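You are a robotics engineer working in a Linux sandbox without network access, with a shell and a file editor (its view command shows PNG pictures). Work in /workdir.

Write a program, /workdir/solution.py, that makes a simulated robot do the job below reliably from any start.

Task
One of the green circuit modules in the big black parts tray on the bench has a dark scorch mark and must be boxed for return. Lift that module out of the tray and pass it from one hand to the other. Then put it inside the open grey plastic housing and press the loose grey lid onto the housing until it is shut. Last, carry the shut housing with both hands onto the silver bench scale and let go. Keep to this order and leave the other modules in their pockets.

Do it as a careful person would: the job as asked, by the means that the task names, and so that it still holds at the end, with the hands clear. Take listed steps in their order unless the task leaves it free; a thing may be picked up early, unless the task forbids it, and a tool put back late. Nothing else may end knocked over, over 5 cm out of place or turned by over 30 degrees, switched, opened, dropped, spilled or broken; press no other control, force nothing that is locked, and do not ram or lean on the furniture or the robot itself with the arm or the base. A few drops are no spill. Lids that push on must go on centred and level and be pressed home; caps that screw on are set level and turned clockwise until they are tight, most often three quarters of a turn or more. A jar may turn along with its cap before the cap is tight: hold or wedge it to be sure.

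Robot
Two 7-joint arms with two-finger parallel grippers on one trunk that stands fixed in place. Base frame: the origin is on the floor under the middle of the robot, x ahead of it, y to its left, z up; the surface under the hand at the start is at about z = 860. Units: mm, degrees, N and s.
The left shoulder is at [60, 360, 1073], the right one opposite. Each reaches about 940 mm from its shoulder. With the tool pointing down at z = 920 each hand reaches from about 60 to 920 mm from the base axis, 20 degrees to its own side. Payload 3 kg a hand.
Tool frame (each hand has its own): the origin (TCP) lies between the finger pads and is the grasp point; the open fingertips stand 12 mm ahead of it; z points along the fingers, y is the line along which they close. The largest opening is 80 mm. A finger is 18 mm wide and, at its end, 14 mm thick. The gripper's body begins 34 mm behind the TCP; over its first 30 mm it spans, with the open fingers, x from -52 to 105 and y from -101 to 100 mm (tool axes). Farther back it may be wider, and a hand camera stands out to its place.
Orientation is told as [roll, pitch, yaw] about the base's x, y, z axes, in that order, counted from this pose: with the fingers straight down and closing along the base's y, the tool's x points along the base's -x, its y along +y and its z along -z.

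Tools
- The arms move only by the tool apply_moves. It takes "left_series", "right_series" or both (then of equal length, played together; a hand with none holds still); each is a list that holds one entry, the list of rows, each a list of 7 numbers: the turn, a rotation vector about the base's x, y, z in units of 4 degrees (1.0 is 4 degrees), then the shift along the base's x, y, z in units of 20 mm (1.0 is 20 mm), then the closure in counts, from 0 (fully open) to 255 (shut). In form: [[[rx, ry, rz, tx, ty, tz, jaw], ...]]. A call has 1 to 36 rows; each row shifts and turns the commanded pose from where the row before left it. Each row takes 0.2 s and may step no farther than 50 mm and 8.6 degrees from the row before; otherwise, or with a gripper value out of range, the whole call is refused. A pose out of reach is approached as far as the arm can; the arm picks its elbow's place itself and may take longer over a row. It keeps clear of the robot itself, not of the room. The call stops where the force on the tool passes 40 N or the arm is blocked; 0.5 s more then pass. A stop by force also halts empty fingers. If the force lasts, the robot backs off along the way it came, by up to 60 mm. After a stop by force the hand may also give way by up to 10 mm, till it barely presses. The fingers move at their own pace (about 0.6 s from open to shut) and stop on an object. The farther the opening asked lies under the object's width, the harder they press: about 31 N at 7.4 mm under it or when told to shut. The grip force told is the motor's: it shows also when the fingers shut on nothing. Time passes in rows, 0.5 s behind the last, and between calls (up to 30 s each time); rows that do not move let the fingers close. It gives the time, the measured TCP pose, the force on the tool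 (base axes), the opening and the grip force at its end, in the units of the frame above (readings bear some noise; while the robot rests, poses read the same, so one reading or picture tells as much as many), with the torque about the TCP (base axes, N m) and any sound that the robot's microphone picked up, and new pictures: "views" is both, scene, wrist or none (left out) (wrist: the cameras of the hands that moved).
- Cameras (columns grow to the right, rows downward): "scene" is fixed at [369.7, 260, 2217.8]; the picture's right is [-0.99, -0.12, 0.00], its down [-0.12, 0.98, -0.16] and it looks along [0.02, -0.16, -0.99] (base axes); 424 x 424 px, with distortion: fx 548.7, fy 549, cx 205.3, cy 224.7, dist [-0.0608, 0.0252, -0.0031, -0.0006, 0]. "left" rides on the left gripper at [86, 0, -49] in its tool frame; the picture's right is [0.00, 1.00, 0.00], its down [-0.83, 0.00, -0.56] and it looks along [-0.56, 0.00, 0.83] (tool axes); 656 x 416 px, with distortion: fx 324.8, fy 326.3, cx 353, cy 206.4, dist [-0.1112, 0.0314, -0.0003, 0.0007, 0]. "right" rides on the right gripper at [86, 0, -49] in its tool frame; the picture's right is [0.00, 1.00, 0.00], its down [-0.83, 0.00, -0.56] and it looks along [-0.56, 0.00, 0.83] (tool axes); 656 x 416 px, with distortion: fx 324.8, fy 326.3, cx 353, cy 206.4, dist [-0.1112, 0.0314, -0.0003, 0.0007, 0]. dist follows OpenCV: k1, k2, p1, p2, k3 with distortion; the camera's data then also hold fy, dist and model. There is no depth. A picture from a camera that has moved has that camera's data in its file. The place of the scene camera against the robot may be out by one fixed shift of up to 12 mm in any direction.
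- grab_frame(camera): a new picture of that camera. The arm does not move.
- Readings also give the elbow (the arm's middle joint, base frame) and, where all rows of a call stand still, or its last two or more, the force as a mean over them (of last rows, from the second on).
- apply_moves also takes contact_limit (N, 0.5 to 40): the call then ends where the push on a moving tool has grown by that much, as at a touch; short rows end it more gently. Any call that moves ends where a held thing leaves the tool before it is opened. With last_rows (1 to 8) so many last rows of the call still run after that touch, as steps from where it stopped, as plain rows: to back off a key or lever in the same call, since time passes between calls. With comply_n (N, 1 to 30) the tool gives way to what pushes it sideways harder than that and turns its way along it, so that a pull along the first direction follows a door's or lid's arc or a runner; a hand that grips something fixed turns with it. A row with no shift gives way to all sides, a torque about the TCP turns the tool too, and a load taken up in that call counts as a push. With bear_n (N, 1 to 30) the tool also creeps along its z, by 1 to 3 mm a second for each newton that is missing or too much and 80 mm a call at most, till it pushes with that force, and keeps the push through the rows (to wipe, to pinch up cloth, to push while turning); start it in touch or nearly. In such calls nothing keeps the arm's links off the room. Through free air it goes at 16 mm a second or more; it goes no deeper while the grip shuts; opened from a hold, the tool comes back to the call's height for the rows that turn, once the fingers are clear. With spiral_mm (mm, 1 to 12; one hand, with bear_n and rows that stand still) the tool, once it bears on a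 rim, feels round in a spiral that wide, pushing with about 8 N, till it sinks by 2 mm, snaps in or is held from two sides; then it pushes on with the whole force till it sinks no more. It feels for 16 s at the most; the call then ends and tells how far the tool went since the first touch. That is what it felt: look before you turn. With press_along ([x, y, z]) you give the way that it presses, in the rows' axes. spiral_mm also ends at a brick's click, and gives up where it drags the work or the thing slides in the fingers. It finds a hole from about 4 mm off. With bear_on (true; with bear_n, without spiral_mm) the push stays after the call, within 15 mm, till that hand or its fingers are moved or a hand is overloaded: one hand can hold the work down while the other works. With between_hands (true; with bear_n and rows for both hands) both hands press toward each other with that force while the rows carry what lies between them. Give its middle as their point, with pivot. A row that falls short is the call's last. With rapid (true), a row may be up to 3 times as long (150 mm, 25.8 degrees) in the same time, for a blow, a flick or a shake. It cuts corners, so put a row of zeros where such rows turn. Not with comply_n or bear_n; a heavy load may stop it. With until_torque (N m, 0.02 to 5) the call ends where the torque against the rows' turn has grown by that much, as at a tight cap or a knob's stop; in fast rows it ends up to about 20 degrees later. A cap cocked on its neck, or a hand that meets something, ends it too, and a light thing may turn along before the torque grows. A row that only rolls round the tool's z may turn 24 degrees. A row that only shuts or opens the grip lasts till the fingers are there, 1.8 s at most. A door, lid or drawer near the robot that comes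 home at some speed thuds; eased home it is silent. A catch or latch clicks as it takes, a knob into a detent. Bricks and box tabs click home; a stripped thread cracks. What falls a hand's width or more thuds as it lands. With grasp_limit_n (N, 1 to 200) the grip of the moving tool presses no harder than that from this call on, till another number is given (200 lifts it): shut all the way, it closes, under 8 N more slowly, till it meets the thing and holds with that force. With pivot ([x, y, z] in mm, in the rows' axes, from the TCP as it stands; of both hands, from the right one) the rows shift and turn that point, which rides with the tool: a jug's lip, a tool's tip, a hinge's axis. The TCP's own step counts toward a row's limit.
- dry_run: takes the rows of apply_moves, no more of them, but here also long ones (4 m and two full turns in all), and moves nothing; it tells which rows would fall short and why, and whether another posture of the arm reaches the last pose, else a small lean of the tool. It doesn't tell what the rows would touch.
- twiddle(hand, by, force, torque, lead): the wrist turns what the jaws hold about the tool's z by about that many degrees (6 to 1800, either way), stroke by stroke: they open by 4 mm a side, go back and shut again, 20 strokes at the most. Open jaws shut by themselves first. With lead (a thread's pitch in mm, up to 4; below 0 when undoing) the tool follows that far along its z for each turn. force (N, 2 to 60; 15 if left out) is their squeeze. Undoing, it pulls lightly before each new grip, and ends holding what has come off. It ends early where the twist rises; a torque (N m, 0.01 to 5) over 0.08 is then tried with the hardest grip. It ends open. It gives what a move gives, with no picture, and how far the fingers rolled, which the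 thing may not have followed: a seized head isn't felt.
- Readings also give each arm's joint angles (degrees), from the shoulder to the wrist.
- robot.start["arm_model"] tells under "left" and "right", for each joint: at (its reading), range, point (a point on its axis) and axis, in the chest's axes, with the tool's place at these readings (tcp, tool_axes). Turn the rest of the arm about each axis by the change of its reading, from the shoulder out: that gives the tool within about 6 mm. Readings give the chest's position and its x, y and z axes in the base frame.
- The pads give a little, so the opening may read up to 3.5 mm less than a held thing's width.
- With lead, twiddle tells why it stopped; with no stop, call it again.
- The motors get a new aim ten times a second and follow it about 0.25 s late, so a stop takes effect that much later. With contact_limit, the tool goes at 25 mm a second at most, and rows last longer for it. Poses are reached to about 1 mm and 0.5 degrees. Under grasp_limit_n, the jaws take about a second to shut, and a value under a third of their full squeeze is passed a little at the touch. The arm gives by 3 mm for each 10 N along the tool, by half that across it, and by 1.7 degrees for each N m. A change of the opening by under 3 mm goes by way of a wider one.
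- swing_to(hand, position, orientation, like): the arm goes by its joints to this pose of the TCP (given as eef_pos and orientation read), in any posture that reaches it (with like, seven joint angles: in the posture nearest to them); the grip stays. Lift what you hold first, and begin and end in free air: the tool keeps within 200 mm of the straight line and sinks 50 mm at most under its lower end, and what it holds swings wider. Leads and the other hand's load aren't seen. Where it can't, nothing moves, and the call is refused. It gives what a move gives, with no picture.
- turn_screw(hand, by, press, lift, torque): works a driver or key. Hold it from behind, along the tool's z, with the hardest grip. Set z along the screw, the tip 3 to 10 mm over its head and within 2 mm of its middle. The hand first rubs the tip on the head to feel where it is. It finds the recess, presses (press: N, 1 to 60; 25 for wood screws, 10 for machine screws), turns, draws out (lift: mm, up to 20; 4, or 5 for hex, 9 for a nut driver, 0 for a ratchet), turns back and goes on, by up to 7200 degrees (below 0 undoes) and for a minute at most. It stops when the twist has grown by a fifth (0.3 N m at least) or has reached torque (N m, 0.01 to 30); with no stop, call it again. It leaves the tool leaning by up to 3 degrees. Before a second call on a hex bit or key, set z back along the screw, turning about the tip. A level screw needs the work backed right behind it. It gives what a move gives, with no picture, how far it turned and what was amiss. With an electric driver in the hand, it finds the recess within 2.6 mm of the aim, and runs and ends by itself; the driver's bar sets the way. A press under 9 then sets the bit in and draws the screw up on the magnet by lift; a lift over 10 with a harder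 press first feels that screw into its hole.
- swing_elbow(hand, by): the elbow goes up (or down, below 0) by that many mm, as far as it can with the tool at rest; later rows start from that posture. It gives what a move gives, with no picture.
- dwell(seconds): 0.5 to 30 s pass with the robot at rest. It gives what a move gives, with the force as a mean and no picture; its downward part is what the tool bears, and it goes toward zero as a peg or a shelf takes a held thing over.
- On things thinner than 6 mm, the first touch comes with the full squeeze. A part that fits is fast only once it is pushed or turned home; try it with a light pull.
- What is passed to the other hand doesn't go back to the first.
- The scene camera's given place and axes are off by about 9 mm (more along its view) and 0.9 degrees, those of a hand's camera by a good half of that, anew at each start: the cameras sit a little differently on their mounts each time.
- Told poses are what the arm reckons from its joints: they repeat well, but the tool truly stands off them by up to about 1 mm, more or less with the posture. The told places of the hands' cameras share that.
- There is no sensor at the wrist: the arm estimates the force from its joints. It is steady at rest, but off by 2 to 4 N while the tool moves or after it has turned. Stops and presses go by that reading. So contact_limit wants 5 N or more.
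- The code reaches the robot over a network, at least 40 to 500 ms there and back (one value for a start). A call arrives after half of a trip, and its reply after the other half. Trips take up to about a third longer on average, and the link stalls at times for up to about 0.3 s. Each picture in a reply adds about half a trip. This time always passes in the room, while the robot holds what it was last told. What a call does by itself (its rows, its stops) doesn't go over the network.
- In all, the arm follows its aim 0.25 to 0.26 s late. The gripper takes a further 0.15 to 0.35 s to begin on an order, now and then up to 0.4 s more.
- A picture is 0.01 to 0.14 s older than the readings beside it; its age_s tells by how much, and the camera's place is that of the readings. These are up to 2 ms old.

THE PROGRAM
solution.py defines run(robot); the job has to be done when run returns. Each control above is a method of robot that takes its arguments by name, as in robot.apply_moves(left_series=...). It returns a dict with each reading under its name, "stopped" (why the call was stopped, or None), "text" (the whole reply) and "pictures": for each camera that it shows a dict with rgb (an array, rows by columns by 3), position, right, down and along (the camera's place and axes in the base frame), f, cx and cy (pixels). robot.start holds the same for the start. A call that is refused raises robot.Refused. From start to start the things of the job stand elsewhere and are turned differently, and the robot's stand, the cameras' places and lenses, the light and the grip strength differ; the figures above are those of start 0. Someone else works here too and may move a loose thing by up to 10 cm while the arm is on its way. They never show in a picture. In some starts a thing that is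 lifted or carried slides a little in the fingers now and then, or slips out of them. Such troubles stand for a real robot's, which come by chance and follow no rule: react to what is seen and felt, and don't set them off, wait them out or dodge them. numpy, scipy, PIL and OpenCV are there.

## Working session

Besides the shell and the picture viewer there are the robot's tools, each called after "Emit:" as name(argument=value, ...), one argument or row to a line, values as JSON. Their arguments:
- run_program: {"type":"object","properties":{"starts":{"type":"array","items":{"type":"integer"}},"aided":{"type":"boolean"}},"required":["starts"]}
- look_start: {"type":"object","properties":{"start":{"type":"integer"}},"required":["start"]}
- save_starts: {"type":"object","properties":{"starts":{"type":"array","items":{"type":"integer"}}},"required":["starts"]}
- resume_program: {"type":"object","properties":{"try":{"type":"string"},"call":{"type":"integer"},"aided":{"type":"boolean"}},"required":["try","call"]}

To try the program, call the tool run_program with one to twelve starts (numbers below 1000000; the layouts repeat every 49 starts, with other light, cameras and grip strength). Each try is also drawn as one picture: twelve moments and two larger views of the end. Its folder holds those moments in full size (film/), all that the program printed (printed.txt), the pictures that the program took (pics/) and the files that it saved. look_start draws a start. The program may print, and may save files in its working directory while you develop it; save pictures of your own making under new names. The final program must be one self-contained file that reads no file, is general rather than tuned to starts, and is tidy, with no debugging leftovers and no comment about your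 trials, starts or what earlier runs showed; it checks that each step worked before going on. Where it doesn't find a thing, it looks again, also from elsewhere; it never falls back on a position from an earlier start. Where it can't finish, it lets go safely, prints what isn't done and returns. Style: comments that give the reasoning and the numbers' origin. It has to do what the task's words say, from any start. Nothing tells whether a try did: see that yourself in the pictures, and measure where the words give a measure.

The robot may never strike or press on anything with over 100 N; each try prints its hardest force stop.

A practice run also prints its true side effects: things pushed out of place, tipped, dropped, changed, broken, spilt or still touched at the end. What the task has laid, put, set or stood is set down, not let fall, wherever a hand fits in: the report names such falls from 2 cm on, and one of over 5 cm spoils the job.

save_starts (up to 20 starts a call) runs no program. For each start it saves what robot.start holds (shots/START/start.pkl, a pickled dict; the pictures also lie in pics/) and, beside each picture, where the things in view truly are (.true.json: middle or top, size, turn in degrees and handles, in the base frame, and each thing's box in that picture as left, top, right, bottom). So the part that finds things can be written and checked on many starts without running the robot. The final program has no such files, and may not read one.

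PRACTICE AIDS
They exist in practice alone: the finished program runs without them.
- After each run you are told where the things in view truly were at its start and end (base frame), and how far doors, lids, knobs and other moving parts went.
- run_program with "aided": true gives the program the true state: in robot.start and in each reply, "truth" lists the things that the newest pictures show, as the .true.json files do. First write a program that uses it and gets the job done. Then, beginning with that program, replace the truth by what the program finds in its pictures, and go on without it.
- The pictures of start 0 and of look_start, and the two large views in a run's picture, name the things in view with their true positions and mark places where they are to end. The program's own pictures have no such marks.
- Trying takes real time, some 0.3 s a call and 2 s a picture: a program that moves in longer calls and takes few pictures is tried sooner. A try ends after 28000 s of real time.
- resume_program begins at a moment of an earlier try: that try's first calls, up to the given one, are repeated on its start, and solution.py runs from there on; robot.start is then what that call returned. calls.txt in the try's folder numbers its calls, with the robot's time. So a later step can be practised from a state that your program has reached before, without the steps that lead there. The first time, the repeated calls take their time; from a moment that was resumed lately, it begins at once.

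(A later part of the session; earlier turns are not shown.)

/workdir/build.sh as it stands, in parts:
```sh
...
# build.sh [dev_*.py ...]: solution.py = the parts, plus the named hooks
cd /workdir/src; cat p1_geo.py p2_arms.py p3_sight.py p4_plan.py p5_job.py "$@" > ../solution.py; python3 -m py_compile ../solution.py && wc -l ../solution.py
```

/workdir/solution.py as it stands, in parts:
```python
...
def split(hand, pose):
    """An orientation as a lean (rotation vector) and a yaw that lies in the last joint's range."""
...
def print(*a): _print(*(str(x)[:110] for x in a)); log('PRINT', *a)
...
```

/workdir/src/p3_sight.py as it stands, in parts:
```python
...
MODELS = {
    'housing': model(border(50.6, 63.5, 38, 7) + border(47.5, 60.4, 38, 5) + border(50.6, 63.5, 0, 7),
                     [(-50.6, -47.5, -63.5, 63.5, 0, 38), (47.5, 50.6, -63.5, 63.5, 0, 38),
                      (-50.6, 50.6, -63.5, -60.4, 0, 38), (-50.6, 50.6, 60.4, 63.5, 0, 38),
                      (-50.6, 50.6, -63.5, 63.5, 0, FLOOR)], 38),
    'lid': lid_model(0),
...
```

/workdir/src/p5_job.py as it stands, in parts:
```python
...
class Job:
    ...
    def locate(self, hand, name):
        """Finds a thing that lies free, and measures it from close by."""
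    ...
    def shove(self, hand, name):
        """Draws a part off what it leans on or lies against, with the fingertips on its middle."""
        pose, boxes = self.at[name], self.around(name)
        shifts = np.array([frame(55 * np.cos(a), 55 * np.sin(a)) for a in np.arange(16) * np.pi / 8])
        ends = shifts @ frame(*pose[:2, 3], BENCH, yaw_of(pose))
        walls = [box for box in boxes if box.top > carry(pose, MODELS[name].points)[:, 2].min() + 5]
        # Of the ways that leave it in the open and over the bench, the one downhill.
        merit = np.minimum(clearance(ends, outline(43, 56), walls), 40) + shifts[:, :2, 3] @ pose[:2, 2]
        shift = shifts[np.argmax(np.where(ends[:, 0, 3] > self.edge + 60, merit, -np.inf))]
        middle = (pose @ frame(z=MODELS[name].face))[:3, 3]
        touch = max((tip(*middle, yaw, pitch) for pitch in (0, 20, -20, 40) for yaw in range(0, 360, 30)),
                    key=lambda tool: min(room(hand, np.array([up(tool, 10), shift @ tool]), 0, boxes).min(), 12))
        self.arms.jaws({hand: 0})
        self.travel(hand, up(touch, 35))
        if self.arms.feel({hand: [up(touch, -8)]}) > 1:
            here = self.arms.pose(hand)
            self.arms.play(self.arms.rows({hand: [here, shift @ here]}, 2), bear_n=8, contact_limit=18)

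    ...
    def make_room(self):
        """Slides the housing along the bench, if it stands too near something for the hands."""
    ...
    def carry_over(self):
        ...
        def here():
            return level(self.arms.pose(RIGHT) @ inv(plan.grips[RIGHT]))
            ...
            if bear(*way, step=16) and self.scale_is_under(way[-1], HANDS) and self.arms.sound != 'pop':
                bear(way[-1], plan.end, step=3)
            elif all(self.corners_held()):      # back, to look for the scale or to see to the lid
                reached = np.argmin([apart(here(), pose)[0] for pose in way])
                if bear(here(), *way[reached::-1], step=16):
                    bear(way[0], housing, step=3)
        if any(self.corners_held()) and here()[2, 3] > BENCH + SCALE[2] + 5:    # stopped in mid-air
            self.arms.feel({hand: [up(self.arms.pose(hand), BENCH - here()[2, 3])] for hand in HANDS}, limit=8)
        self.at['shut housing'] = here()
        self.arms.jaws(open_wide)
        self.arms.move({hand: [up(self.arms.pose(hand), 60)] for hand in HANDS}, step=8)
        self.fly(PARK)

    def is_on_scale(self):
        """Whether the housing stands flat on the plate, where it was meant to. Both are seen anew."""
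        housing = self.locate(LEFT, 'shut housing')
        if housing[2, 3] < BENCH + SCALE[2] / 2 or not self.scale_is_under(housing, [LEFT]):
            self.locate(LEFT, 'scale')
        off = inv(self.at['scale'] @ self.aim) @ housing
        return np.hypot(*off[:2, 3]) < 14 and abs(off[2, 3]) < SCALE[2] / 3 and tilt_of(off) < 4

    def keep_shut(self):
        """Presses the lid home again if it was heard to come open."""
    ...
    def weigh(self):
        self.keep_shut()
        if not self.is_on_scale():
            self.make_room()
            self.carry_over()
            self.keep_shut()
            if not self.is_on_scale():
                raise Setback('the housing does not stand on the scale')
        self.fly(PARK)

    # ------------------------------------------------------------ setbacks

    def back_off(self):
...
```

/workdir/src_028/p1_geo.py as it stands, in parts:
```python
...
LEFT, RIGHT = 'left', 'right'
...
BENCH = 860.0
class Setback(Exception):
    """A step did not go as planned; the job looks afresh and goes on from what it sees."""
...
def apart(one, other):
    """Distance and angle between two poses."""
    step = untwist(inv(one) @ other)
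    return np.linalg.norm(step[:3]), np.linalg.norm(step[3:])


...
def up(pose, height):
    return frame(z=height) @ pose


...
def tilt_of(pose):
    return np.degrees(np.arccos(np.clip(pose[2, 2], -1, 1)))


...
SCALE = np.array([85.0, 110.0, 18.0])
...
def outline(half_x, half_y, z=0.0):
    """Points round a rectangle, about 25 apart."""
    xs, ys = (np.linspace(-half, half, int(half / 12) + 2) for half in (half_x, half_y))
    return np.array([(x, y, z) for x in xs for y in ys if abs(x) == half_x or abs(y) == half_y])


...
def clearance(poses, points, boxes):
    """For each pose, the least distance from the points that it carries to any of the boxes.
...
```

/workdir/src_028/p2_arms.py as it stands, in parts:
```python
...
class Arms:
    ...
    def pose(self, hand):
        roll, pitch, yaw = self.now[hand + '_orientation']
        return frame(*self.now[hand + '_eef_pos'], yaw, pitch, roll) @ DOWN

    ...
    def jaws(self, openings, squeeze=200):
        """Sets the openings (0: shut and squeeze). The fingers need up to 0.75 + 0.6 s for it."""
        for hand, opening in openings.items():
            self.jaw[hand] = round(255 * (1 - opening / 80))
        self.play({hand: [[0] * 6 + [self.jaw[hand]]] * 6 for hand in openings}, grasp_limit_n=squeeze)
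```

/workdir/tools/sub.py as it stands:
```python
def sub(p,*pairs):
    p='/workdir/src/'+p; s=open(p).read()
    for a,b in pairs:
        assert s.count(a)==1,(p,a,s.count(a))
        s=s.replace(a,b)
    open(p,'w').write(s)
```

```bash
cd /workdir; sed -n 330,490p src/p3_sight.py; for s in 212 213 214; do echo == $s; awk '/DROP AT/{f=1} f' runs/029_start$s/log.txt | grep -v " t[0-9]* " | grep -v "^left_\|^right_\|swing_to" | cut -c1-220 | head -22; done; cat tools/mkresume.py
```

```text
                and tone(-20, 8, -14, -6) < 0.7 * np.median(margin[:, 1]))
    if name == 'module back':   # green all over, where parts cover a quarter of a module's face
        face = shot.patch(MODELS[name], pose, -36, 36, -50, 12)
        return len(face) > 200 and greenish(face).mean() > 0.9
    if name == 'scale':
        # The button is at 0.2 to 0.75 of the plate beside it. Reflections can take the bare plate
        # down to 0.7 as well, so the button must also beat the like place at the other end.
        button = tone(46, 64, -94, -77, rank=15) / tone(35, 43, -95, -75)
        bare = tone(-64, -46, 77, 94, rank=15) / tone(-43, -35, 75, 95)
        return button < min(0.82, 0.9 * np.nan_to_num(bare, nan=0.7))
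    if name == 'housing':
        return True
    # The lid has a white label, and is plain where the open housing would show the module.
    face = shot.patch(MODELS[name], pose, -46, 46, -40, 24)[:, 1]
    grey = tone(20, 44, -42, -30)
    return (len(face) > 200 and np.ptp(np.percentile(face, (5, 95))) < 0.9 * np.median(face)
            and tone(30, 43, -63, -48) > min(1.25 * grey, (grey + 255) / 2))


def likely(name, pose, shot):
    """A quick test of a rough pose: a sixth of the 1400 points on a board, at the least, are green."""
    return 'module' not in name or greenish(shot.patch(MODELS[name], pose, -40, 40, -52, 16)).sum() > 200


def sightings(name, shot, heights, allowed, least):
    """The level poses, best first, at which the picture shows the part with at least this support."""
    model, found = MODELS[name], []
    for z in heights:
        reach = (z + model.face - shot.pose[2, 3]) / shot.pose[2, 2]
        plane = frame(*(shot.pose @ frame(z=reach))[:2, 3], z)
        guesses = (pose for _, pose in candidates(model, shot, plane, reach)
                   if allowed(pose) and likely(name, pose, shot))
        for guess in itertools.islice(guesses, 12 if name == 'module' else 6):
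            pose, support = fit(model, guess, [shot], (4, 4, shot.doubt, 0.7, 0.7, 2.5))
            if support > least and marked(name, pose, shot):
                if support > CERTAIN:
                    return [pose]
                found.append((support, pose))
    return [pose for _, pose in sorted(found, key=lambda pair: -pair[0])]


# The slants at which a fallen part is searched for. None is over 15 degrees from the nearest.
SLANTS = [frame(yaw=yaw, pitch=tilt) for tilt, count in ((0, 1), (20, 6), (40, 12), (60, 12))
          for yaw in np.arange(count) * 360 / count]


def squareness(shot, pose):
    """How squarely a picture looks on a frame's xy plane: 1 from in front, 0 from its side."""
    eye = (inv(pose) @ shot.pose)[:3, 3]
    return eye[2] / np.linalg.norm(eye)


def confirm(name, guess, shots):
    """The pose near the guess on which pictures from several sides agree, and its support.

    A single picture tells a slant poorly; together they leave a wrong one little support.
    """
    pose = fit(MODELS[name], guess, shots, (5, 5, 8, 5, 5, 2.5))[0]
    pose, support = fit(MODELS[name], pose, shots, (2, 2, 2, 2, 2, 1))
    marks = [marked(name, pose, shot) for shot in shots if squareness(shot, pose) > 0.5]
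    return pose, support * (sum(marks) > len(marks) / 3)


def search(name, shots, place):
    """The best supported pose, at any slant, of a part that lies near this place; and its support."""
    rough = []
    for slant, offset in itertools.product(SLANTS, range(-90, 91, 18)):
        plane = frame(*place[:2], BENCH + 50) @ slant @ frame(z=offset)
        shot = max(shots, key=lambda shot: squareness(shot, plane))
        rough += [(score, pose, shot) for score, pose in itertools.islice(candidates(MODELS[name], shot, plane, 190), 8)
                  if BENCH - 8 < pose[2, 3] < TRAVEL and likely(name, pose, shot)]
    tried, found = [], [(frame(*place), 0.0)]
    for _, guess, shot in sorted(rough, key=lambda entry: -entry[0]):
        if len(tried) < 35 and all(max(apart(guess, other)) > 14 for other in tried):
            tried.append(guess)
            found.append(confirm(name, fit(MODELS[name], guess, [shot], (6, 6, 12, 10, 10, 4))[0], shots))
    return max(found, key=lambda pair: pair[1])


def solve_mount(shots, poses):
    """The camera's true place on its mount, from a level thing on the bench as fitted in each shot.

    Returns that, the thing's pose, and the worst misfit in units of a fit's usual error.
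    """
    seen = [inv(shot.pose) @ pose for shot, pose in zip(shots, poses)]

    def misfit(values):
        thing = frame(*values[6:8], BENCH, values[8])
        errors = [untwist(inv(thing) @ shot.told @ twist(values[:6]) @ relative) / (0.5, 0.5, 0.7, 0.3, 0.3, 0.15)
                  for shot, relative in zip(shots, seen)]
        return np.r_[np.ravel(errors), values[:6] / (4, 4, 9, 0.5, 0.5, 0.5)]
    result = least_squares(misfit, [0] * 6 + [*poses[0][:2, 3], yaw_of(poses[0])], loss='soft_l1')
    return twist(result.x[:6]), frame(*result.x[6:8], BENCH, result.x[8]), np.abs(result.fun).max()


def find_mount(shots, housing):
    """A camera sits some 5 mm and half a degree off its told place, and more along its view.

    Seen from all round, the housing must stay in one place and on the bench, which tells that
    error to about 1 mm. The views are taken in one by one, each looked into where those before it
    put the housing. From 6 too near or too far, the rim's inner edge passes for its outer one on
    two sides. So the search sets out from several distances, and the best supported end wins.
    """
    ends = []
    for nearer in range(-20, 21, 5):
        mount, place = frame(z=nearer), frame(*housing[:2, 3], BENCH, yaw_of(housing))
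        for count in range(1, len(shots) + 2):
            slack = (4, 4, 2.5, 0.7, 0.7, 1) if count <= len(shots) else (1.5, 1.5, 1.5, 0.5, 0.5, 0.5)
            for shot in shots:
                shot.aim(mount)
            poses, supports = zip(*(fit(MODELS['housing'], place, [shot], slack) for shot in shots[:count]))
            mount, place, misfit = solve_mount(shots[:count], poses)
        ends.append((np.mean(supports) - 0.01 * misfit, min(supports), misfit, mount))
    _, support, misfit, mount = max(ends, key=lambda end: end[0])
    if support < GOOD or misfit > 4:
        raise Setback('the views of the housing disagree')
    return mount


def largest_blob(mask, seen):
    """The largest patch of a mask, also if a finger parts it; an empty mask if all are mere specks."""
    mask = cv2.morphologyEx((mask & seen).astype(np.uint8), cv2.MORPH_OPEN, np.ones((5, 5)))
    mask |= cv2.morphologyEx(mask, cv2.MORPH_CLOSE, np.ones((1, 91))) & ~seen
    _, labels, stats, _ = cv2.connectedComponentsWithStats(mask)
    areas = np.r_[0, stats[1:, cv2.CC_STAT_AREA]]
    return (labels == areas.argmax()) & (areas.max() > 400)


def furniture(shot):
    """The x of the bench's near edge, and the boxes of tray and tester, which stand square to it.

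    None, if the picture does not show them.
    """
    xs, ys = np.arange(50, 1000, 2.0), shot.pose[1, 3] + np.arange(-400, 450, 2.0)
    colours, seen = shot.plan_view(xs, ys, frame(z=BENCH))
    bench, dark = np.ma.array(colours[..., 1], mask=~seen), 0.52 * bench_colour(shot)[1]
    light = np.median(bench.filled(0), 1)
    edge = xs[3 + np.argmax((light[6:] - light[:-6]) * light[6:])]      # from dim floor to light bench
    behind = xs > edge + 100
    # The tray's outline is that of its foot or of its rim, which stands out 20 farther all round.
    left = np.inf
    for z, overhang in ((BENCH, 20), (BENCH + TRAY_HEIGHT, 0)):
        colours, seen = shot.plan_view(xs, ys, frame(z=z))
        _, green, blue = np.moveaxis(cv2.blur(colours, (3, 3)), -1, 0)
        tray = largest_blob(behind[:, None] & (green < dark) & (blue > 0.97 * green) & (blue < 1.3 * green), seen)
        if not tray.any():
            return None
        left = min(left, np.percentile(ys[::-1][tray[:, ::-1].argmax(1)[tray.any(1)]], 80) + overhang)
    # The front is seen down to the foot. That is the steepest step of the fall from light to dark.
    light = np.ma.median(bench[:, (ys > left - 420) & (ys < left - 20)], 1).filled(255)
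    rough = xs[np.argmax(behind & (light < dark))]
    front = xs[2 + np.argmax((light[:-4] - light[4:]) * (np.abs(xs[2:-2] - rough) < 25))] - 20
    # The tester's blue panel lies 55 up, in a case that is 20 longer and 12 wider.
    colours, seen = shot.plan_view(xs, ys, frame(z=BENCH + 55))
    panel = seen & behind[:, None] & (ys > left) & (colours[..., 2] > 1.6 * colours[..., 0] + 10)
    rows, columns = np.nonzero(cv2.morphologyEx(panel.astype(np.uint8), cv2.MORPH_OPEN, np.ones((2, 2))))
    if rows.size < 200:
        return None
    near, right = xs[rows.min()] - 20, ys[columns.min()] - 14
    return edge, {'tray': Box(frame(front + 300, left - 400, BENCH), 285, 385, 15, BENCH + TRAY_HEIGHT),
                  'tester': Box(frame(near + 150, right + 130, BENCH), 150, 130, 0, BENCH + TESTER_HEIGHT)}
== 212
DROP AT gap 15.942889830812646
119 PIC left weigh.carry_over  
120 PIC right weigh.carry_over  
    track shut housing q0.58 err [-0.9  1.   0.7] yaw -0.6 tilt 0.4/0 moved [-0.2  0.6  1.4  0.2  0.2 -0.3]
132 PIC left weigh.is_on_scale.locate.look_at  | module ([393.0, 315.0, 893.0], -170.0, 11) | housing ([396.0, 316.0, 894.0], 10.0, 11) | lid ([394.0, 314.0, 911.0], -170.0, 11) 
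    spot shut housing 0 cpu 2
134 PIC left weigh.is_on_scale.locate.hunches.look_at  
    spot shut housing 3 q0.49 err [  0.1   5.2 -15.4] yaw -1.6 tilt 0.4/11 cpu 2
136 PIC left weigh.is_on_scale.locate.look_at  
    spot shut housing 0 cpu 2
138 PIC left weigh.is_on_scale.locate.look_at  
    spot shut housing 0 cpu 1
140 PIC left weigh.is_on_scale.locate.hunches.look_at  
    spot shut housing 2 q0.53 err [1.  6.1 3.7] yaw 1.2 tilt 0.8/11 cpu 2
142 PIC left weigh.is_on_scale.locate.look_at  
    spot shut housing 0 cpu 2
144 PIC left weigh.is_on_scale.locate.look_at  
    spot shut housing 0 cpu 2
146 PIC left weigh.is_on_scale.locate.hunches.look_at  
    spot shut housing 0 cpu 2
148 PIC left weigh.is_on_scale.locate.hunches.look_at  
    spot shut housing 0 cpu 2
== 213
DROP AT gap 10.137204914233578
120 PIC left weigh.carry_over  
121 PIC right weigh.carry_over  
    track shut housing q0.54 err [-0.5  0.1  0. ] yaw -1.1 tilt 0.4/0 moved [-0.8 -0.3  0.2 -0.1  0.2 -0.5]
133 PIC left weigh.is_on_scale.locate.look_at  | module ([376.0, 100.0, 894.0], -142.0, 11) | housing ([375.0, 95.0, 894.0], 38.0, 11) | lid ([375.0, 92.0, 911.0], -142.0, 11) 
    spot shut housing 0 cpu 2
135 PIC left weigh.is_on_scale.locate.hunches.look_at  
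    spot shut housing 4 q0.53 err [2.9 2.1 1.4] yaw 1.6 tilt 0.1/11 cpu 2
137 PIC left weigh.is_on_scale.locate.look_at  
    spot shut housing 0 cpu 2
139 PIC left weigh.is_on_scale.locate.look_at  
    spot shut housing 0 cpu 1
141 PIC left weigh.is_on_scale.locate.hunches.look_at  
    spot shut housing 1 q0.35 err [ 13.9   8.4 -15.4] yaw 3.1 tilt 0.3/11 cpu 2
143 PIC left weigh.is_on_scale.locate.look_at  
    spot shut housing 0 cpu 2
145 PIC left weigh.is_on_scale.locate.hunches.look_at  
    spot shut housing 1 q0.36 err [3.  7.9 3.6] yaw -3.7 tilt 0.4/11 cpu 2
148 PIC left weigh.is_on_scale.locate.look_at  
    spot shut housing 0 cpu 2
150 PIC left weigh.is_on_scale.locate.hunches.look_at  
    spot shut housing 0 cpu 2
== 214
DROP AT gap 23.409767743390162
135 PIC left weigh.carry_over  
136 PIC right weigh.carry_over  
    track shut housing q0.56 err [-0.5  1.  -0.2] yaw -0.2 tilt 0.2/0 moved [-0.7  0.6  0.6 -0.3  0.4  0.2]
150 PIC left weigh.is_on_scale.locate.look_at  | module ([456.0, 347.0, 890.0], -149.0, 11) | housing ([455.0, 352.0, 891.0], -150.0, 11) | lid ([457.0, 349.0, 908.0], -150.0, 11) 
    spot shut housing 2 q0.58 err [ -0.7   3.  -11.5] yaw 0.1 tilt 0.1/11 cpu 2
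152 PIC left weigh.is_on_scale.locate.look_at  
    spot shut housing 1 q0.56 err [ -1.2   3.4 -11.5] yaw 0.1 tilt 0.3/11 cpu 2
154 PIC left weigh.is_on_scale.locate.look_at  
    spot scale 1 q0.75 err [ 1.4 -0.6  0.5] yaw 0.0 tilt 0.1/0 cpu 0
PRINT Setback: the housing does not stand on the scale
STATE 155
157 PIC left weigh.is_on_scale.locate.look_at  
    spot shut housing 1 q0.56 err [ -1.    3.9 -11.5] yaw 0.2 tilt 0.3/11 cpu 2
159 PIC left weigh.is_on_scale.locate.look_at  
    spot scale 1 q0.73 err [ 1.2 -0.6  0.7] yaw 0.1 tilt 0.1/0 cpu 0
    slide (array([77.7, 38.1,  0. ,  0. ,  0. ,  0. ]), 43.0) cpu 0
162 PIC left weigh.make_room.grasp  
    track shut housing q0.35 err [  0.7   2.4 -11.1] yaw 1.5 tilt 1.0/11 moved [ 1.4 -1.4  0.4  0.1  0.7  1.3]
PRINT Setback: the shut housing is not where it was
STATE 163
166 PIC left weigh.is_on_scale.locate.look_at  
"""mkresume.py RUN CALL [key=value...]: src/dev_resume.py restores the Job as it was at that call"""
import sys,os,base64; sys.path.insert(0,'/workdir/tools')
from vis import *
run,n=sys.argv[1],int(sys.argv[2]); f=f'/workdir/runs/{run}/state{n:03d}.pkl'
if os.path.exists(f): S=pickle.load(open(f,'rb'))
else:
    from lay import layout
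    A=[(c,m) for c,m in meta(run) if int(c[1:])<=n]; m=A[-1][1]; (mo,_),(h,hy),(l,ly),(sc,sy)=layout(int(run.split('start')[1])%49)
    S={'st':{'at':m['at'],'edge':l[0]-150,'steps':['module','lid','carry'],'lifted':{'module'}},'jaw':{h:round(255*(1-m['now'][h+'_gripper_width']/80)) for h in HANDS},'sound':None,'held':{h:None for h in HANDS},
       'fixed':{'tray':(frame(mo[0]-94+300,mo[1]+165-400,860),285,385,15,965),'tester':(frame(l[0]+157-18+150,l[1]+560-7+130,860),150,130,0,933),'stand':(frame(l[0],l[1],860,ly),0,20,58,908)},
       'cams':{h:[(x['mount'],x['cast']) for c,x in A if x['hand']==h][-1] for h in HANDS}}
if S['st']['steps'][0]=='bearings': S['st']['steps']=S['st']['steps'][1:]
for a in sys.argv[3:]: k,v=a.split('='); S['st'][k]=eval(v)
open('/workdir/src/dev_resume.py','w').write(f'''
def _restore(a, r, t):
    import base64; S = pickle.loads(base64.b64decode({base64.b64encode(pickle.dumps(S))!r})); j = a[0]
    j.__dict__.update(S['st']); j.fixed = {{k: Box(*b) for k, b in S['fixed'].items()}}; j.arms.jaw = S['jaw']; j.arms.sound = S['sound']; _P.n = {n}
    j.held = {{h: x and Hold(x[0], globals()[x[1]] if isinstance(x[1], str) else Grip(*x[1]), x[2]) for h, x in S['held'].items()}}
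    for h, c in j.cameras.items(): c.mount, c.cast = S['cams'][h]
_hook(Job, '__init__', _restore)
''')
```

```bash
cd /workdir; for s in 213; do echo == $s; awk '/DROP AT/{f=1} f' runs/029_start$s/log.txt | grep -v "look_at\|^left_\|^right_\|swing_to\|spot \|park" | sed 's/ J\[[^]]*\]//g' | cut -c1-200 | tail -60; done; grep -h STATE runs/029_start21[0-4]/log.txt | tr '\n' ' '; for s in 210 211 212 213 214; do echo $s $(awk '/DROP AT/{f=1} f' runs/029_start$s/log.txt | grep -m1 STATE); done
```

```text
== 213
637 t1764 weigh.carry_over.feel 21 l [372, 179, 915] F[-3, 0, 0] w53.9 r [377, 26, 915] F[0, 0, 1] w53.5 STOP stopped in row 15 (right hand): the force on the tool changed by as much as was asked; the
PRINT Setback: the fingers met something beside the housing
638 t1766 start_over.back_off 8 l [372, 179, 1004] F[1, 1, 0] w53.9 r [377, 26, 1004] F[3, 1, 0] w53.5  
STATE 638
    confirm shut housing q0.67 err [-0.  -0.1  0.2] yaw -0.8 tilt 12.1/11
665 PIC left weigh.is_on_scale.scale_is_under  
    scale_is_under scale q0.71 err [1.3 0.8 1.8] yaw -0.1 tilt 0.8/0 moved [-0.6  1.2  0.2 -0.5  0.2  0.4]
    slide None cpu 11
666 t1850 weigh.carry_over.jaws 6 l [366, 98, 1038] F[0, 3, 1] w53.9 r [419, -500, 1112] F[2, 1, 0] w53.5  
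668 t1859 weigh.carry_over.travel.move 20 r [378, -1, 965] F[0, 0, 1] w53.5  
669 t1863 weigh.carry_over.move 15 l [373, 197, 1013] F[-1, 2, 0] w53.9  
670 PIC left weigh.carry_over  
671 PIC right weigh.carry_over  
    track shut housing q0.60 err [-0.1 -0.6  0.1] yaw -0.8 tilt 10.8/11 moved [ 0.2 -0.2 -0.2  0.9 -0.9 -0.2]
672 t1866 weigh.carry_over.move 9 l [372, 178, 946] F[-1, 2, 3] w53.9 r [378, 26, 947] F[0, 0, 1] w53.5  
673 t1870 weigh.carry_over.feel 21 l [372, 179, 915] F[0, 0, -2] w53.9 r [377, 26, 914] F[1, 0, 0] w53.5 STOP stopped in row 15 (right hand): the force on the tool changed by as much as was asked; the
PRINT Setback: the fingers met something beside the housing
674 t1872 start_over.back_off 8 l [372, 180, 1005] F[1, 0, -4] w53.9 r [377, 25, 1004] F[0, 1, -1] w53.5  
STATE 674
    confirm shut housing q0.70 err [ 0.8  0.5 -0.1] yaw -0.8 tilt 11.9/11
703 PIC left weigh.is_on_scale.scale_is_under  
    scale_is_under scale q0.72 err [1.3 1.  1.8] yaw -0.1 tilt 0.8/0 moved [-0.6  1.4  0.2 -0.5  0.2  0.4]
    slide None cpu 10
704 t1965 weigh.carry_over.jaws 6 l [368, 96, 1038] F[1, 0, -1] w53.9 r [420, -500, 1112] F[2, 1, 2] w53.5  
706 t1974 weigh.carry_over.travel.move 20 r [377, 0, 966] F[1, 0, -1] w53.5  
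707 t1978 weigh.carry_over.move 15 l [373, 196, 1010] F[0, 0, -2] w53.9  
708 PIC left weigh.carry_over  
709 PIC right weigh.carry_over  
    track shut housing q0.57 err [0.4 0.1 0.5] yaw -0.8 tilt 10.8/11 moved [-0.2 -0.2  0.5  0.8 -0.7 -0.1]
710 t1981 weigh.carry_over.move 9 l [372, 179, 947] F[1, 1, -2] w53.9 r [377, 25, 946] F[0, 1, 1] w53.5  
711 t1985 weigh.carry_over.feel 21 l [372, 179, 911] F[-1, -1, 0] w53.9 r [378, 26, 912] F[1, -1, 0] w53.5 STOP stopped in row 17 (right hand): the force on the tool changed by as much as was asked; t
PRINT Setback: the fingers met something beside the housing
712 t1988 start_over.back_off 8 l [371, 179, 1004] F[-1, -3, -1] w53.9 r [378, 26, 1004] F[-1, 0, -1] w53.5  
STATE 712
    confirm shut housing q0.66 err [ 0.2 -0.1 -0. ] yaw -0.3 tilt 12.0/11
744 PIC left weigh.is_on_scale.scale_is_under  
    scale_is_under scale q0.71 err [1.1 0.8 1.6] yaw -0.1 tilt 0.7/0 moved [-0.8  1.2 -0.1 -0.5  0.2  0.4]
    slide None cpu 11
745 t2090 weigh.carry_over.jaws 6 l [367, 98, 1039] F[2, -3, 1] w53.9 r [421, -501, 1112] F[2, -1, 0] w53.5  
747 t2100 weigh.carry_over.travel.move 20 r [377, -1, 966] F[0, -1, -1] w53.5  
748 t2105 weigh.carry_over.move 15 l [372, 198, 1011] F[2, -2, 2] w53.9  
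749 PIC left weigh.carry_over  
750 PIC right weigh.carry_over  
    track shut housing q0.60 err [-0.3 -0.2  0.2] yaw -0.4 tilt 10.8/11 moved [-0.2  0.1  0.2  0.8 -0.9 -0.2]
751 t2108 weigh.carry_over.move 9 l [371, 179, 947] F[-1, 0, 0] w53.9 r [379, 25, 946] F[-1, -1, -1] w53.5  
752 t2113 weigh.carry_over.feel 21 l [372, 178, 896] F[0, -1, 0] w53.9 r [378, 26, 896] F[2, 0, 3] w53.5  
753 t2116 weigh.carry_over.jaws 6 l [371, 180, 896] F[0, 7, 0] w34.0 r [379, 24, 896] F[1, -8, 4] w30.3  
754 t2119 weigh.carry_over.bear 6 l [370, 180, 940] F[0, 7, -3] w33.8 r [379, 24, 940] F[1, -8, 0] w28.9  
755 t2123 weigh.carry_over.bear 16 l [377, 274, 925] F[0, 8, -2] w33.4 r [386, 117, 926] F[3, -8, 1] w27.8  
756 PIC left weigh.carry_over.scale_is_under  | module ([382.0, 194.0, 925.0], -138.0, 8) | housing ([381.0, 199.0, 925.0], 42.0, 8) | lid ([381.0, 197.0, 942.0], -138.0, 8) 
757 PIC right weigh.carry_over.scale_is_under  | module ([382.0, 195.0, 924.0], -138.0, 8) | lid ([382.0, 198.0, 942.0], -138.0, 8) 
    scale_is_under scale q0.64 err [2.2 0.4 0.2] yaw -0.9 tilt 0.5/0 moved [ 0.3  0.8 -1.4 -0.1  0.2 -0.4]
758 t2126 weigh.carry_over.bear 9 l [378, 274, 899] F[1, 5, -1] w31.3 r [386, 119, 900] F[3, -6, 3] w22.9  
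759 t2129 weigh.carry_over.jaws 6 l [377, 272, 899] F[0, -1, 0] w54.4 r [385, 121, 899] F[1, 0, 1] w53.9  
760 t2131 weigh.carry_over.move 8 l [377, 272, 959] F[-1, -2, -1] w54.4 r [386, 120, 959] F[1, 0, -2] w53.9  
761 t2135 weigh.carry_over.move 16 l [419, 530, 1112] F[2, -2, -3] w54.4 r [419, -499, 1113] F[3, 0, 2] w53.9  
765 PIC left weigh.is_on_scale.scale_is_under  
    scale_is_under scale q0.54 err [ 1.6 -0.8  1.2] yaw -0.6 tilt 0.6/0 moved [-0.2 -0.3 -0.4 -0.1 -0.  -0.1]
766 t2144 weigh.move 8 l [421, 530, 1112] F[1, -2, -2] w80.0 r [420, -500, 1112] F[3, 1, 2] w53.9  
cpu 541.774424308
STATE 43 STATE 180 STATE 210 STATE 244 STATE 279 STATE 311 STATE 345 STATE 379 STATE 414 STATE 450 STATE 484 STATE 517 STATE 553 STATE 589 STATE 622 STATE 657 STATE 691 STATE 43 STATE 60 STATE 85 STATE 179 STATE 187 STATE 196 STATE 205 STATE 214 STATE 231 STATE 249 STATE 269 STATE 285 STATE 302 STATE 322 STATE 338 STATE 355 STATE 365 STATE 43 STATE 156 STATE 188 STATE 224 STATE 260 STATE 294 STATE 328 STATE 364 STATE 400 STATE 434 STATE 470 STATE 504 STATE 539 STATE 575 STATE 609 STATE 643 STATE 679 STATE 43 STATE 159 STATE 195 STATE 229 STATE 267 STATE 344 STATE 378 STATE 416 STATE 454 STATE 488 STATE 526 STATE 564 STATE 600 STATE 638 STATE 674 STATE 712 STATE 43 STATE 155 STATE 163 STATE 172 STATE 181 STATE 192 STATE 202 STATE 211 STATE 220 STATE 229 STATE 239 STATE 248 STATE 257 STATE 268 STATE 278 STATE 287 STATE 296 210 STATE 180
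211 STATE 179
212 STATE 156
213 STATE 159
214 STATE 155
```

```bash
cd /workdir; cp -r src src_029; cat tools/sub.py; cat > /tmp/e1.py <<'EOF'
import sys; sys.path.insert(0,'/workdir/tools')
from sub import sub
sub('p5_job.py',
("""        merit = np.minimum(clearance(ends, outline(43, 56), walls), 40) + shifts[:, :2, 3] @ pose[:2, 2]
""","""        edges = outline(*np.abs(MODELS[name].points[:, :2]).max(0))
        merit = np.minimum(clearance(ends, edges, walls), 40) + shifts[:, :2, 3] @ pose[:2, 2]
"""),
("""        self.at['shut housing'] = here()
        self.arms.jaws(open_wide)
""","""        self.at['shut housing'] = up(here(), min(0, BENCH + SCALE[2] - here()[2, 3]))
        if apart(here(), plan.end)[0] > 10:
            self.lifted.add('shut housing')
        self.arms.jaws(open_wide)
"""),
("""        housing = self.locate(LEFT, 'shut housing')
        if housing[2, 3] < BENCH + SCALE[2] / 2 or""","""        housing = (self.inspect if 'shut housing' in self.lifted else self.locate)(LEFT, 'shut housing')
        if housing[2, 3] < BENCH + SCALE[2] / 2 or"""),
("""        if not self.is_on_scale():
            self.make_room()
            self.carry_over()
            self.keep_shut()
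            if not self.is_on_scale():
                raise Setback""","""        if not self.is_on_scale():
            if tilt_of(self.at['shut housing']) > 4:    # with a mere corner on the plate, it leans by 6
                self.shove(LEFT, 'shut housing')
                raise Setback('the housing was leaning on the scale')
            self.make_room()
            self.carry_over()
            self.keep_shut()
            if not self.is_on_scale():
                self.lifted.add('shut housing')
                raise Setback"""))
EOF
python3 /tmp/e1.py
OMP_NUM_THREADS=1 python3 tools/mkresume.py 029_start211 179 "lifted={'module','lid','shut housing'}" && ./build.sh dev_log.py dev_resume.py; grep -n "^179\|^178" runs/029_start211/calls.txt | cut -c1-150; head -3 runs/029_start211/calls.txt | cut -c1-200
```

```text
def sub(p,*pairs):
    p='/workdir/src/'+p; s=open(p).read()
    for a,b in pairs:
        assert s.count(a)==1,(p,a,s.count(a))
        s=s.replace(a,b)
    open(p,'w').write(s)
1831 ../solution.py
178:178 497.6 s grab_frame
179:179 499.1 s apply_moves
1 3.3 s apply_moves
2 5.1 s apply_moves
3 5.4 s grab_frame
```

Emit:
resume_program(
  try="029_start211",
  call=179,
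  aided=true,
)

```text
start 211: the program ran to its end; ended at 682 s after 58 calls; force stops 0; side effects: none; picture: runs/030_start211/film.png
truly, at the start (base frame, mm): scorched control module middle [640.0, 220.0, 924.0], turned 0.0 degrees; module housing middle [364.0, 50.0, 879.0], turned 127.0 degrees; bench scale middle [397.0, 253.0, 869.0], turned 93.0 degrees; yellow lot label middle [558.0, 245.0, 906.0], turned -90.0 degrees; control module middle [640.0, -101.0, 924.0], turned 0.0 degrees; control module middle [640.0, -260.0, 924.0], turned 0.0 degrees; bench scale tare button middle [480.0, 313.0, 879.0], slid to -0.0 (shut 0.0, open 2.0); housing lid middle [450.0, -130.0, 913.0], turned -90.0 degrees; green test button middle [645.0, 467.0, 921.0], slid to -0.0 (shut 0.0, open 4.0); control module middle [742.0, -260.0, 924.0], turned 0.0 degrees; duct tape middle [430.0, -130.0, 884.0], turned -90.0 degrees; control module middle [847.0, -101.0, 924.0], turned 0.0 degrees; control module middle [743.0, 60.0, 924.0], turned 0.0 degrees; control module middle [846.0, -261.0, 924.0], turned 0.0 degrees; tester lid middle [796.0, 545.0, 963.0], turned to 0.0 degrees (shut 0.0, open 100.0); tester power switch middle [645.0, 625.0, 927.0], turned to 0.0 degrees (shut 0.0, open 90.0)
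truly, at the end (base frame, mm): scorched control module middle [432.0, 297.0, 897.0], turned -47.0 degrees; module housing middle [427.0, 298.0, 897.0], turned 133.0 degrees; bench scale middle [425.0, 299.0, 869.0], turned 94.0 degrees; bench scale tare button middle [507.0, 359.0, 879.0], slid to -0.0 (shut 0.0, open 2.0); green test button middle [645.0, 467.0, 921.0], slid to -0.0 (shut 0.0, open 4.0); housing lid middle [427.0, 298.0, 914.0], turned -48.0 degrees; control module middle [640.0, -260.0, 924.0], turned 0.0 degrees; yellow lot label middle [558.0, 245.0, 906.0], turned -90.0 degrees; tester lid middle [796.0, 545.0, 963.0], turned to 0.0 degrees (shut 0.0, open 100.0); duct tape middle [430.0, -130.0, 884.0], turned -90.0 degrees; control module middle [742.0, -260.0, 924.0], turned 0.0 degrees
truly, parts that move: bench scale tare button slides from 0 (shut) to 2 (open) mm: -0 at the start, -0 to -0 on the way, -0 at the end; green test button slides from 0 (shut) to 4 (open) mm: -0 at the start, -0 to -0 on the way, -0 at the end; tester lid turns from 0 (shut) to 100 (open) degrees: 0 at the start, 0 to 0 on the way, 0 at the end; tester power switch turns from 0 (shut) to 90 (open) degrees: 0 at the start, 0 to 0 on the way, 0 at the end; sprung test probes slides from 0 (shut) to 5 (open) mm: -0 at the start, -0 to -0 on the way, -0 at the end; right bench drawer slides from 0 (shut) to 220 (open) mm: 0 at the start, 0 to 0 on the way, 0 at the end
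Setback: the housing was leaning on the scale
```

```bash
cd /workdir; grep -v "look_at\|^left_\|^right_\|swing_to\|park" runs/030_start211/log.txt | sed 's/ J\[[^]]*\]//g' | cut -c1-210 | head -60
```

```text
    confirm shut housing q0.68 err [-0.9  1.3 -0.6] yaw -0.4 tilt 8.7/8
186 PIC left weigh.is_on_scale.scale_is_under  
    scale_is_under scale q0.69 err [ 0.7 -0.6  0.3] yaw 0.3 tilt 0.2/0 moved [ 0.1  0.8 -0.2 -0.1  0.1 -0.2]
187 t515 weigh.shove.jaws 6 l [381, 149, 1040] F[1, 2, 0] w0.0  
188 t521 weigh.shove.travel.move 27 l [388, 155, 957] F[2, -3, -1] w0.0  
189 t525 weigh.shove.feel 18 l [388, 155, 926] F[0, 2, 2] w0.0 STOP stopped in row 16 (left hand): the force on the tool changed by as much as was asked; the commanded pose now l 
190 t532 weigh.shove 28 l [388, 99, 914] F[-2, 5, 8] w0.0  
PRINT Setback: the housing was leaning on the scale
191 t535 start_over.back_off 8 l [388, 98, 1000] F[-1, 1, 1] w0.0 r [421, -498, 1202] F[1, 2, 2] w54.0  
STATE 191
    confirm shut housing q0.00 err [-35.2  12.3   2.3] yaw -2.6 tilt 13.2/0
    SEARCH shut housing 7 Q0.70 e [ 0.   1.8 -0.9] yaw 0.2 tilt 0.2/0 cpu 122
    spot scale 1 q0.78 err [ 0.1 -1.5  1.1] yaw 0.6 tilt 0.0/0 cpu 0
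    slide None cpu 0
212 t616 weigh.carry_over.jaws 6 l [496, 299, 1089] F[2, 3, 0] w54.0 r [420, -500, 1112] F[1, 1, 0] w54.0  
214 t622 weigh.carry_over.travel.move 17 r [351, 17, 971] F[1, -1, 0] w54.0  
215 t627 weigh.carry_over.move 19 l [424, 206, 976] F[-3, 4, -1] w54.0  
216 PIC left weigh.carry_over  
217 PIC right weigh.carry_over  
    track shut housing q0.61 err [-0.4  1.7 -0.1] yaw -0.4 tilt 0.0/0 moved [-0.4 -0.1  0.8  0.  -0.2 -0.6]
218 t631 weigh.carry_over.move 7 l [418, 182, 931] F[-2, 3, 0] w54.0 r [358, 42, 931] F[0, 0, 0] w54.0  
219 t636 weigh.carry_over.feel 21 l [418, 182, 881] F[0, 0, 1] w54.0 r [358, 41, 880] F[-1, 0, 1] w54.0  
220 t639 weigh.carry_over.jaws 6 l [419, 183, 881] F[2, 8, 1] w24.2 r [357, 39, 880] F[-3, -6, 3] w27.5  
221 t642 weigh.carry_over.bear 6 l [420, 184, 926] F[3, 8, -1] w22.2 r [356, 39, 924] F[-2, -8, -1] w26.0  
222 t649 weigh.carry_over.bear 32 l [438, 377, 928] F[2, 9, 1] w20.2 r [417, 218, 925] F[-1, -9, -1] w24.0  
223 PIC left weigh.carry_over.scale_is_under  | module ([432.0, 297.0, 925.0], -46.0, 1) | housing ([427.0, 297.0, 925.0], 134.0, 1) | lid ([427.0, 297.0, 942.0], -47.0, 1) 
224 PIC right weigh.carry_over.scale_is_under  
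    scale_is_under scale q0.73 err [ 0.8 -1.6 -0.3] yaw 0.1 tilt 0.3/0 moved [ 0.7 -0.1 -1.4  0.2 -0.2 -0.4]
225 t653 weigh.carry_over.bear 9 l [438, 377, 901] F[1, 11, 0] w20.0 r [416, 219, 899] F[-1, -10, 0] w24.0  
226 t655 weigh.carry_over.jaws 6 l [438, 374, 901] F[0, 0, -2] w54.0 r [416, 222, 901] F[0, 1, 0] w54.0  
227 t658 weigh.carry_over.move 8 l [437, 374, 961] F[2, 1, 0] w54.0 r [416, 223, 961] F[0, 0, 0] w54.0  
228 t662 weigh.carry_over.move 18 l [420, 531, 1113] F[2, -2, 0] w54.0 r [421, -500, 1112] F[2, 1, 1] w54.0  
    confirm shut housing q0.77 err [ 0.2  1.6 -1.3] yaw -0.2 tilt 0.1/0
236 PIC left weigh.is_on_scale.scale_is_under  
    scale_is_under scale q0.74 err [ 0.4 -1.5  0.3] yaw 0.4 tilt 0.3/0 moved [ 0.4 -0.1 -0.8 -0.2 -0.2 -0.2]
237 t682 weigh.move 21 l [419, 529, 1112] F[2, -1, 1] w80.0 r [421, -500, 1112] F[1, 0, 1] w54.0  
cpu 128.124562819
```

View /workdir/runs/030_start211/film.png

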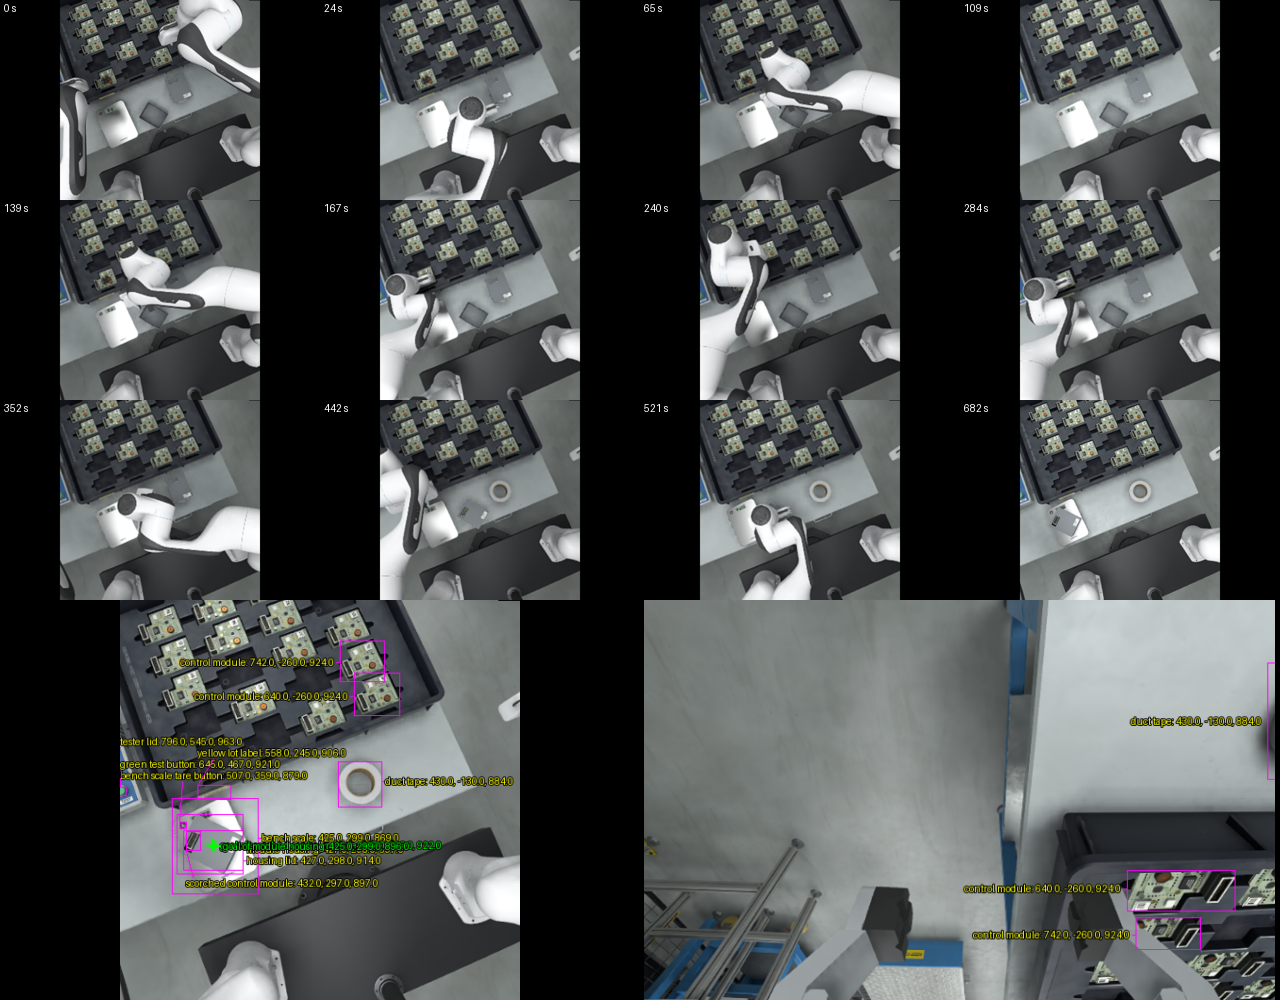

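```bash
cd /workdir; OMP_NUM_THREADS=1 python3 tools/mkresume.py 029_start210 180 "lifted={'module','lid','shut housing'}" && ./build.sh dev_log.py dev_resume.py
```

```text
1831 ../solution.py
```

Emit:
resume_program(
  try="029_start210",
  call=180,
  aided=true,
)

```text
start 210: the program ran to its end; ended at 749 s after 80 calls; force stops 0; side effects: none; picture: runs/031_start210/film.png
truly, at the start (base frame, mm): scorched control module middle [634.0, 170.0, 924.0], turned 0.0 degrees; module housing middle [428.0, 77.0, 879.0], turned -30.0 degrees; bench scale middle [390.0, 300.0, 869.0], turned -90.0 degrees; control module middle [634.0, -151.0, 924.0], turned 0.0 degrees; control module middle [634.0, -310.0, 924.0], turned 0.0 degrees; control module middle [736.0, -310.0, 924.0], turned 0.0 degrees; housing lid middle [450.0, -180.0, 913.0], turned -90.0 degrees; control module middle [841.0, -151.0, 924.0], turned 0.0 degrees; control module middle [737.0, 10.0, 924.0], turned 0.0 degrees; control module middle [840.0, -311.0, 924.0], turned 0.0 degrees; green test button middle [645.0, 417.0, 921.0], slid to -0.0 (shut 0.0, open 4.0); duct tape middle [430.0, -180.0, 884.0], turned -90.0 degrees; bench parts tray middle [840.0, -70.0, 912.0], turned 0.0 degrees; yellow lot label middle [552.0, 195.0, 906.0], turned -90.0 degrees; control module middle [943.0, -151.0, 924.0], turned 0.0 degrees; tester power switch middle [645.0, 575.0, 927.0], turned to 0.0 degrees (shut 0.0, open 90.0)
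truly, at the end (base frame, mm): scorched control module middle [393.0, 296.0, 897.0], turned 140.0 degrees; module housing middle [392.0, 294.0, 897.0], turned -38.0 degrees; bench scale middle [390.0, 300.0, 869.0], turned -90.0 degrees; tester power switch middle [645.0, 575.0, 927.0], turned to 0.0 degrees (shut 0.0, open 90.0); housing lid middle [392.0, 294.0, 914.0], turned 142.0 degrees; green test button middle [645.0, 417.0, 921.0], slid to -0.0 (shut 0.0, open 4.0); control module middle [634.0, -310.0, 924.0], turned 0.0 degrees; bench scale tare button middle [304.0, 245.0, 879.0], slid to -0.0 (shut 0.0, open 2.0); duct tape middle [430.0, -180.0, 884.0], turned -90.0 degrees; tester lid middle [796.0, 495.0, 963.0], turned to 0.0 degrees (shut 0.0, open 100.0); sprung test probes middle [785.0, 494.0, 935.0], slid to -0.0 (shut 0.0, open 5.0); control module middle [736.0, -310.0, 924.0], turned 0.0 degrees; yellow lot label middle [552.0, 195.0, 906.0], turned -90.0 degrees
truly, parts that move: green test button slides from 0 (shut) to 4 (open) mm: -0 at the start, -0 to -0 on the way, -0 at the end; tester power switch turns from 0 (shut) to 90 (open) degrees: 0 at the start, 0 to 0 on the way, 0 at the end; tester lid turns from 0 (shut) to 100 (open) degrees: 0 at the start, 0 to 0 on the way, 0 at the end; sprung test probes slides from 0 (shut) to 5 (open) mm: -0 at the start, -0 to -0 on the way, -0 at the end; bench scale tare button slides from 0 (shut) to 2 (open) mm: -0 at the start, -0 to -0 on the way, -0 at the end; right bench drawer slides from 0 (shut) to 220 (open) mm: 0 at the start, 0 to 0 on the way, 0 at the end
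Setback: the housing was leaning on the scale
Setback: the housing was leaning on the scale
```

```bash
cd /workdir; ./build.sh; cat build.sh; awk 'length>116{print FILENAME": "FNR": "length}' solution.py; python3 -m pyflakes solution.py 2>&1 | head; python3 - <<'EOF'
import ast,re,collections
s=open('/workdir/solution.py').read(); t=ast.parse(s)
words=collections.Counter(re.findall(r'[A-Za-z_][A-Za-z_0-9]*', re.sub(r'#.*','',s)))
names=set()
for n in ast.walk(t):
    if isinstance(n,(ast.FunctionDef,ast.ClassDef)): names.add(n.name)
    if isinstance(n,ast.Name) and isinstance(n.ctx,ast.Store): names.add(n.id)
    if isinstance(n,ast.arg): names.add(n.arg)
    if isinstance(n,ast.Attribute) and isinstance(n.ctx,ast.Store): names.add(n.attr)
    if isinstance(n,ast.alias): names.add((n.asname or n.name).split('.')[0])
print('used once:',[n for n in names if words[n]<2])
for f in ast.walk(t):
    if isinstance(f,ast.FunctionDef):
        st={n.id for n in ast.walk(f) if isinstance(n,ast.Name) and isinstance(n.ctx,ast.Store)}|{a.arg for a in f.args.args}
        ld={n.id for n in ast.walk(f) if isinstance(n,ast.Name) and isinstance(n.ctx,ast.Load)}
        u=st-ld-{'_','self'}
        if u: print('unused in',f.name,u)
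EOF
grep -n -i "trial\|start[0-9 ]\|earlier\|run [0-9]\|debug\|truth\|open(\|todo\|tested\|practice" solution.py
```

```text
1716 ../solution.py
#!/bin/bash
# build.sh [dev_*.py ...]: solution.py = the parts, plus the named hooks
cd /workdir/src; cat p1_geo.py p2_arms.py p3_sight.py p4_plan.py p5_job.py "$@" > ../solution.py; python3 -m py_compile ../solution.py && wc -l ../solution.py
solution.py: 755: 120
python3.13: No module named pyflakes
used once: []
915:        start = carry_room(grips, housing, boxes.values())
916:        if start < wanted:
1389:        trials = [(self.steps[:count], ENOUGH) for count in range(len(self.steps), 0, -1)]
1390:        for steps, wanted in [*trials, (self.steps[:1], SCANT)]:
```

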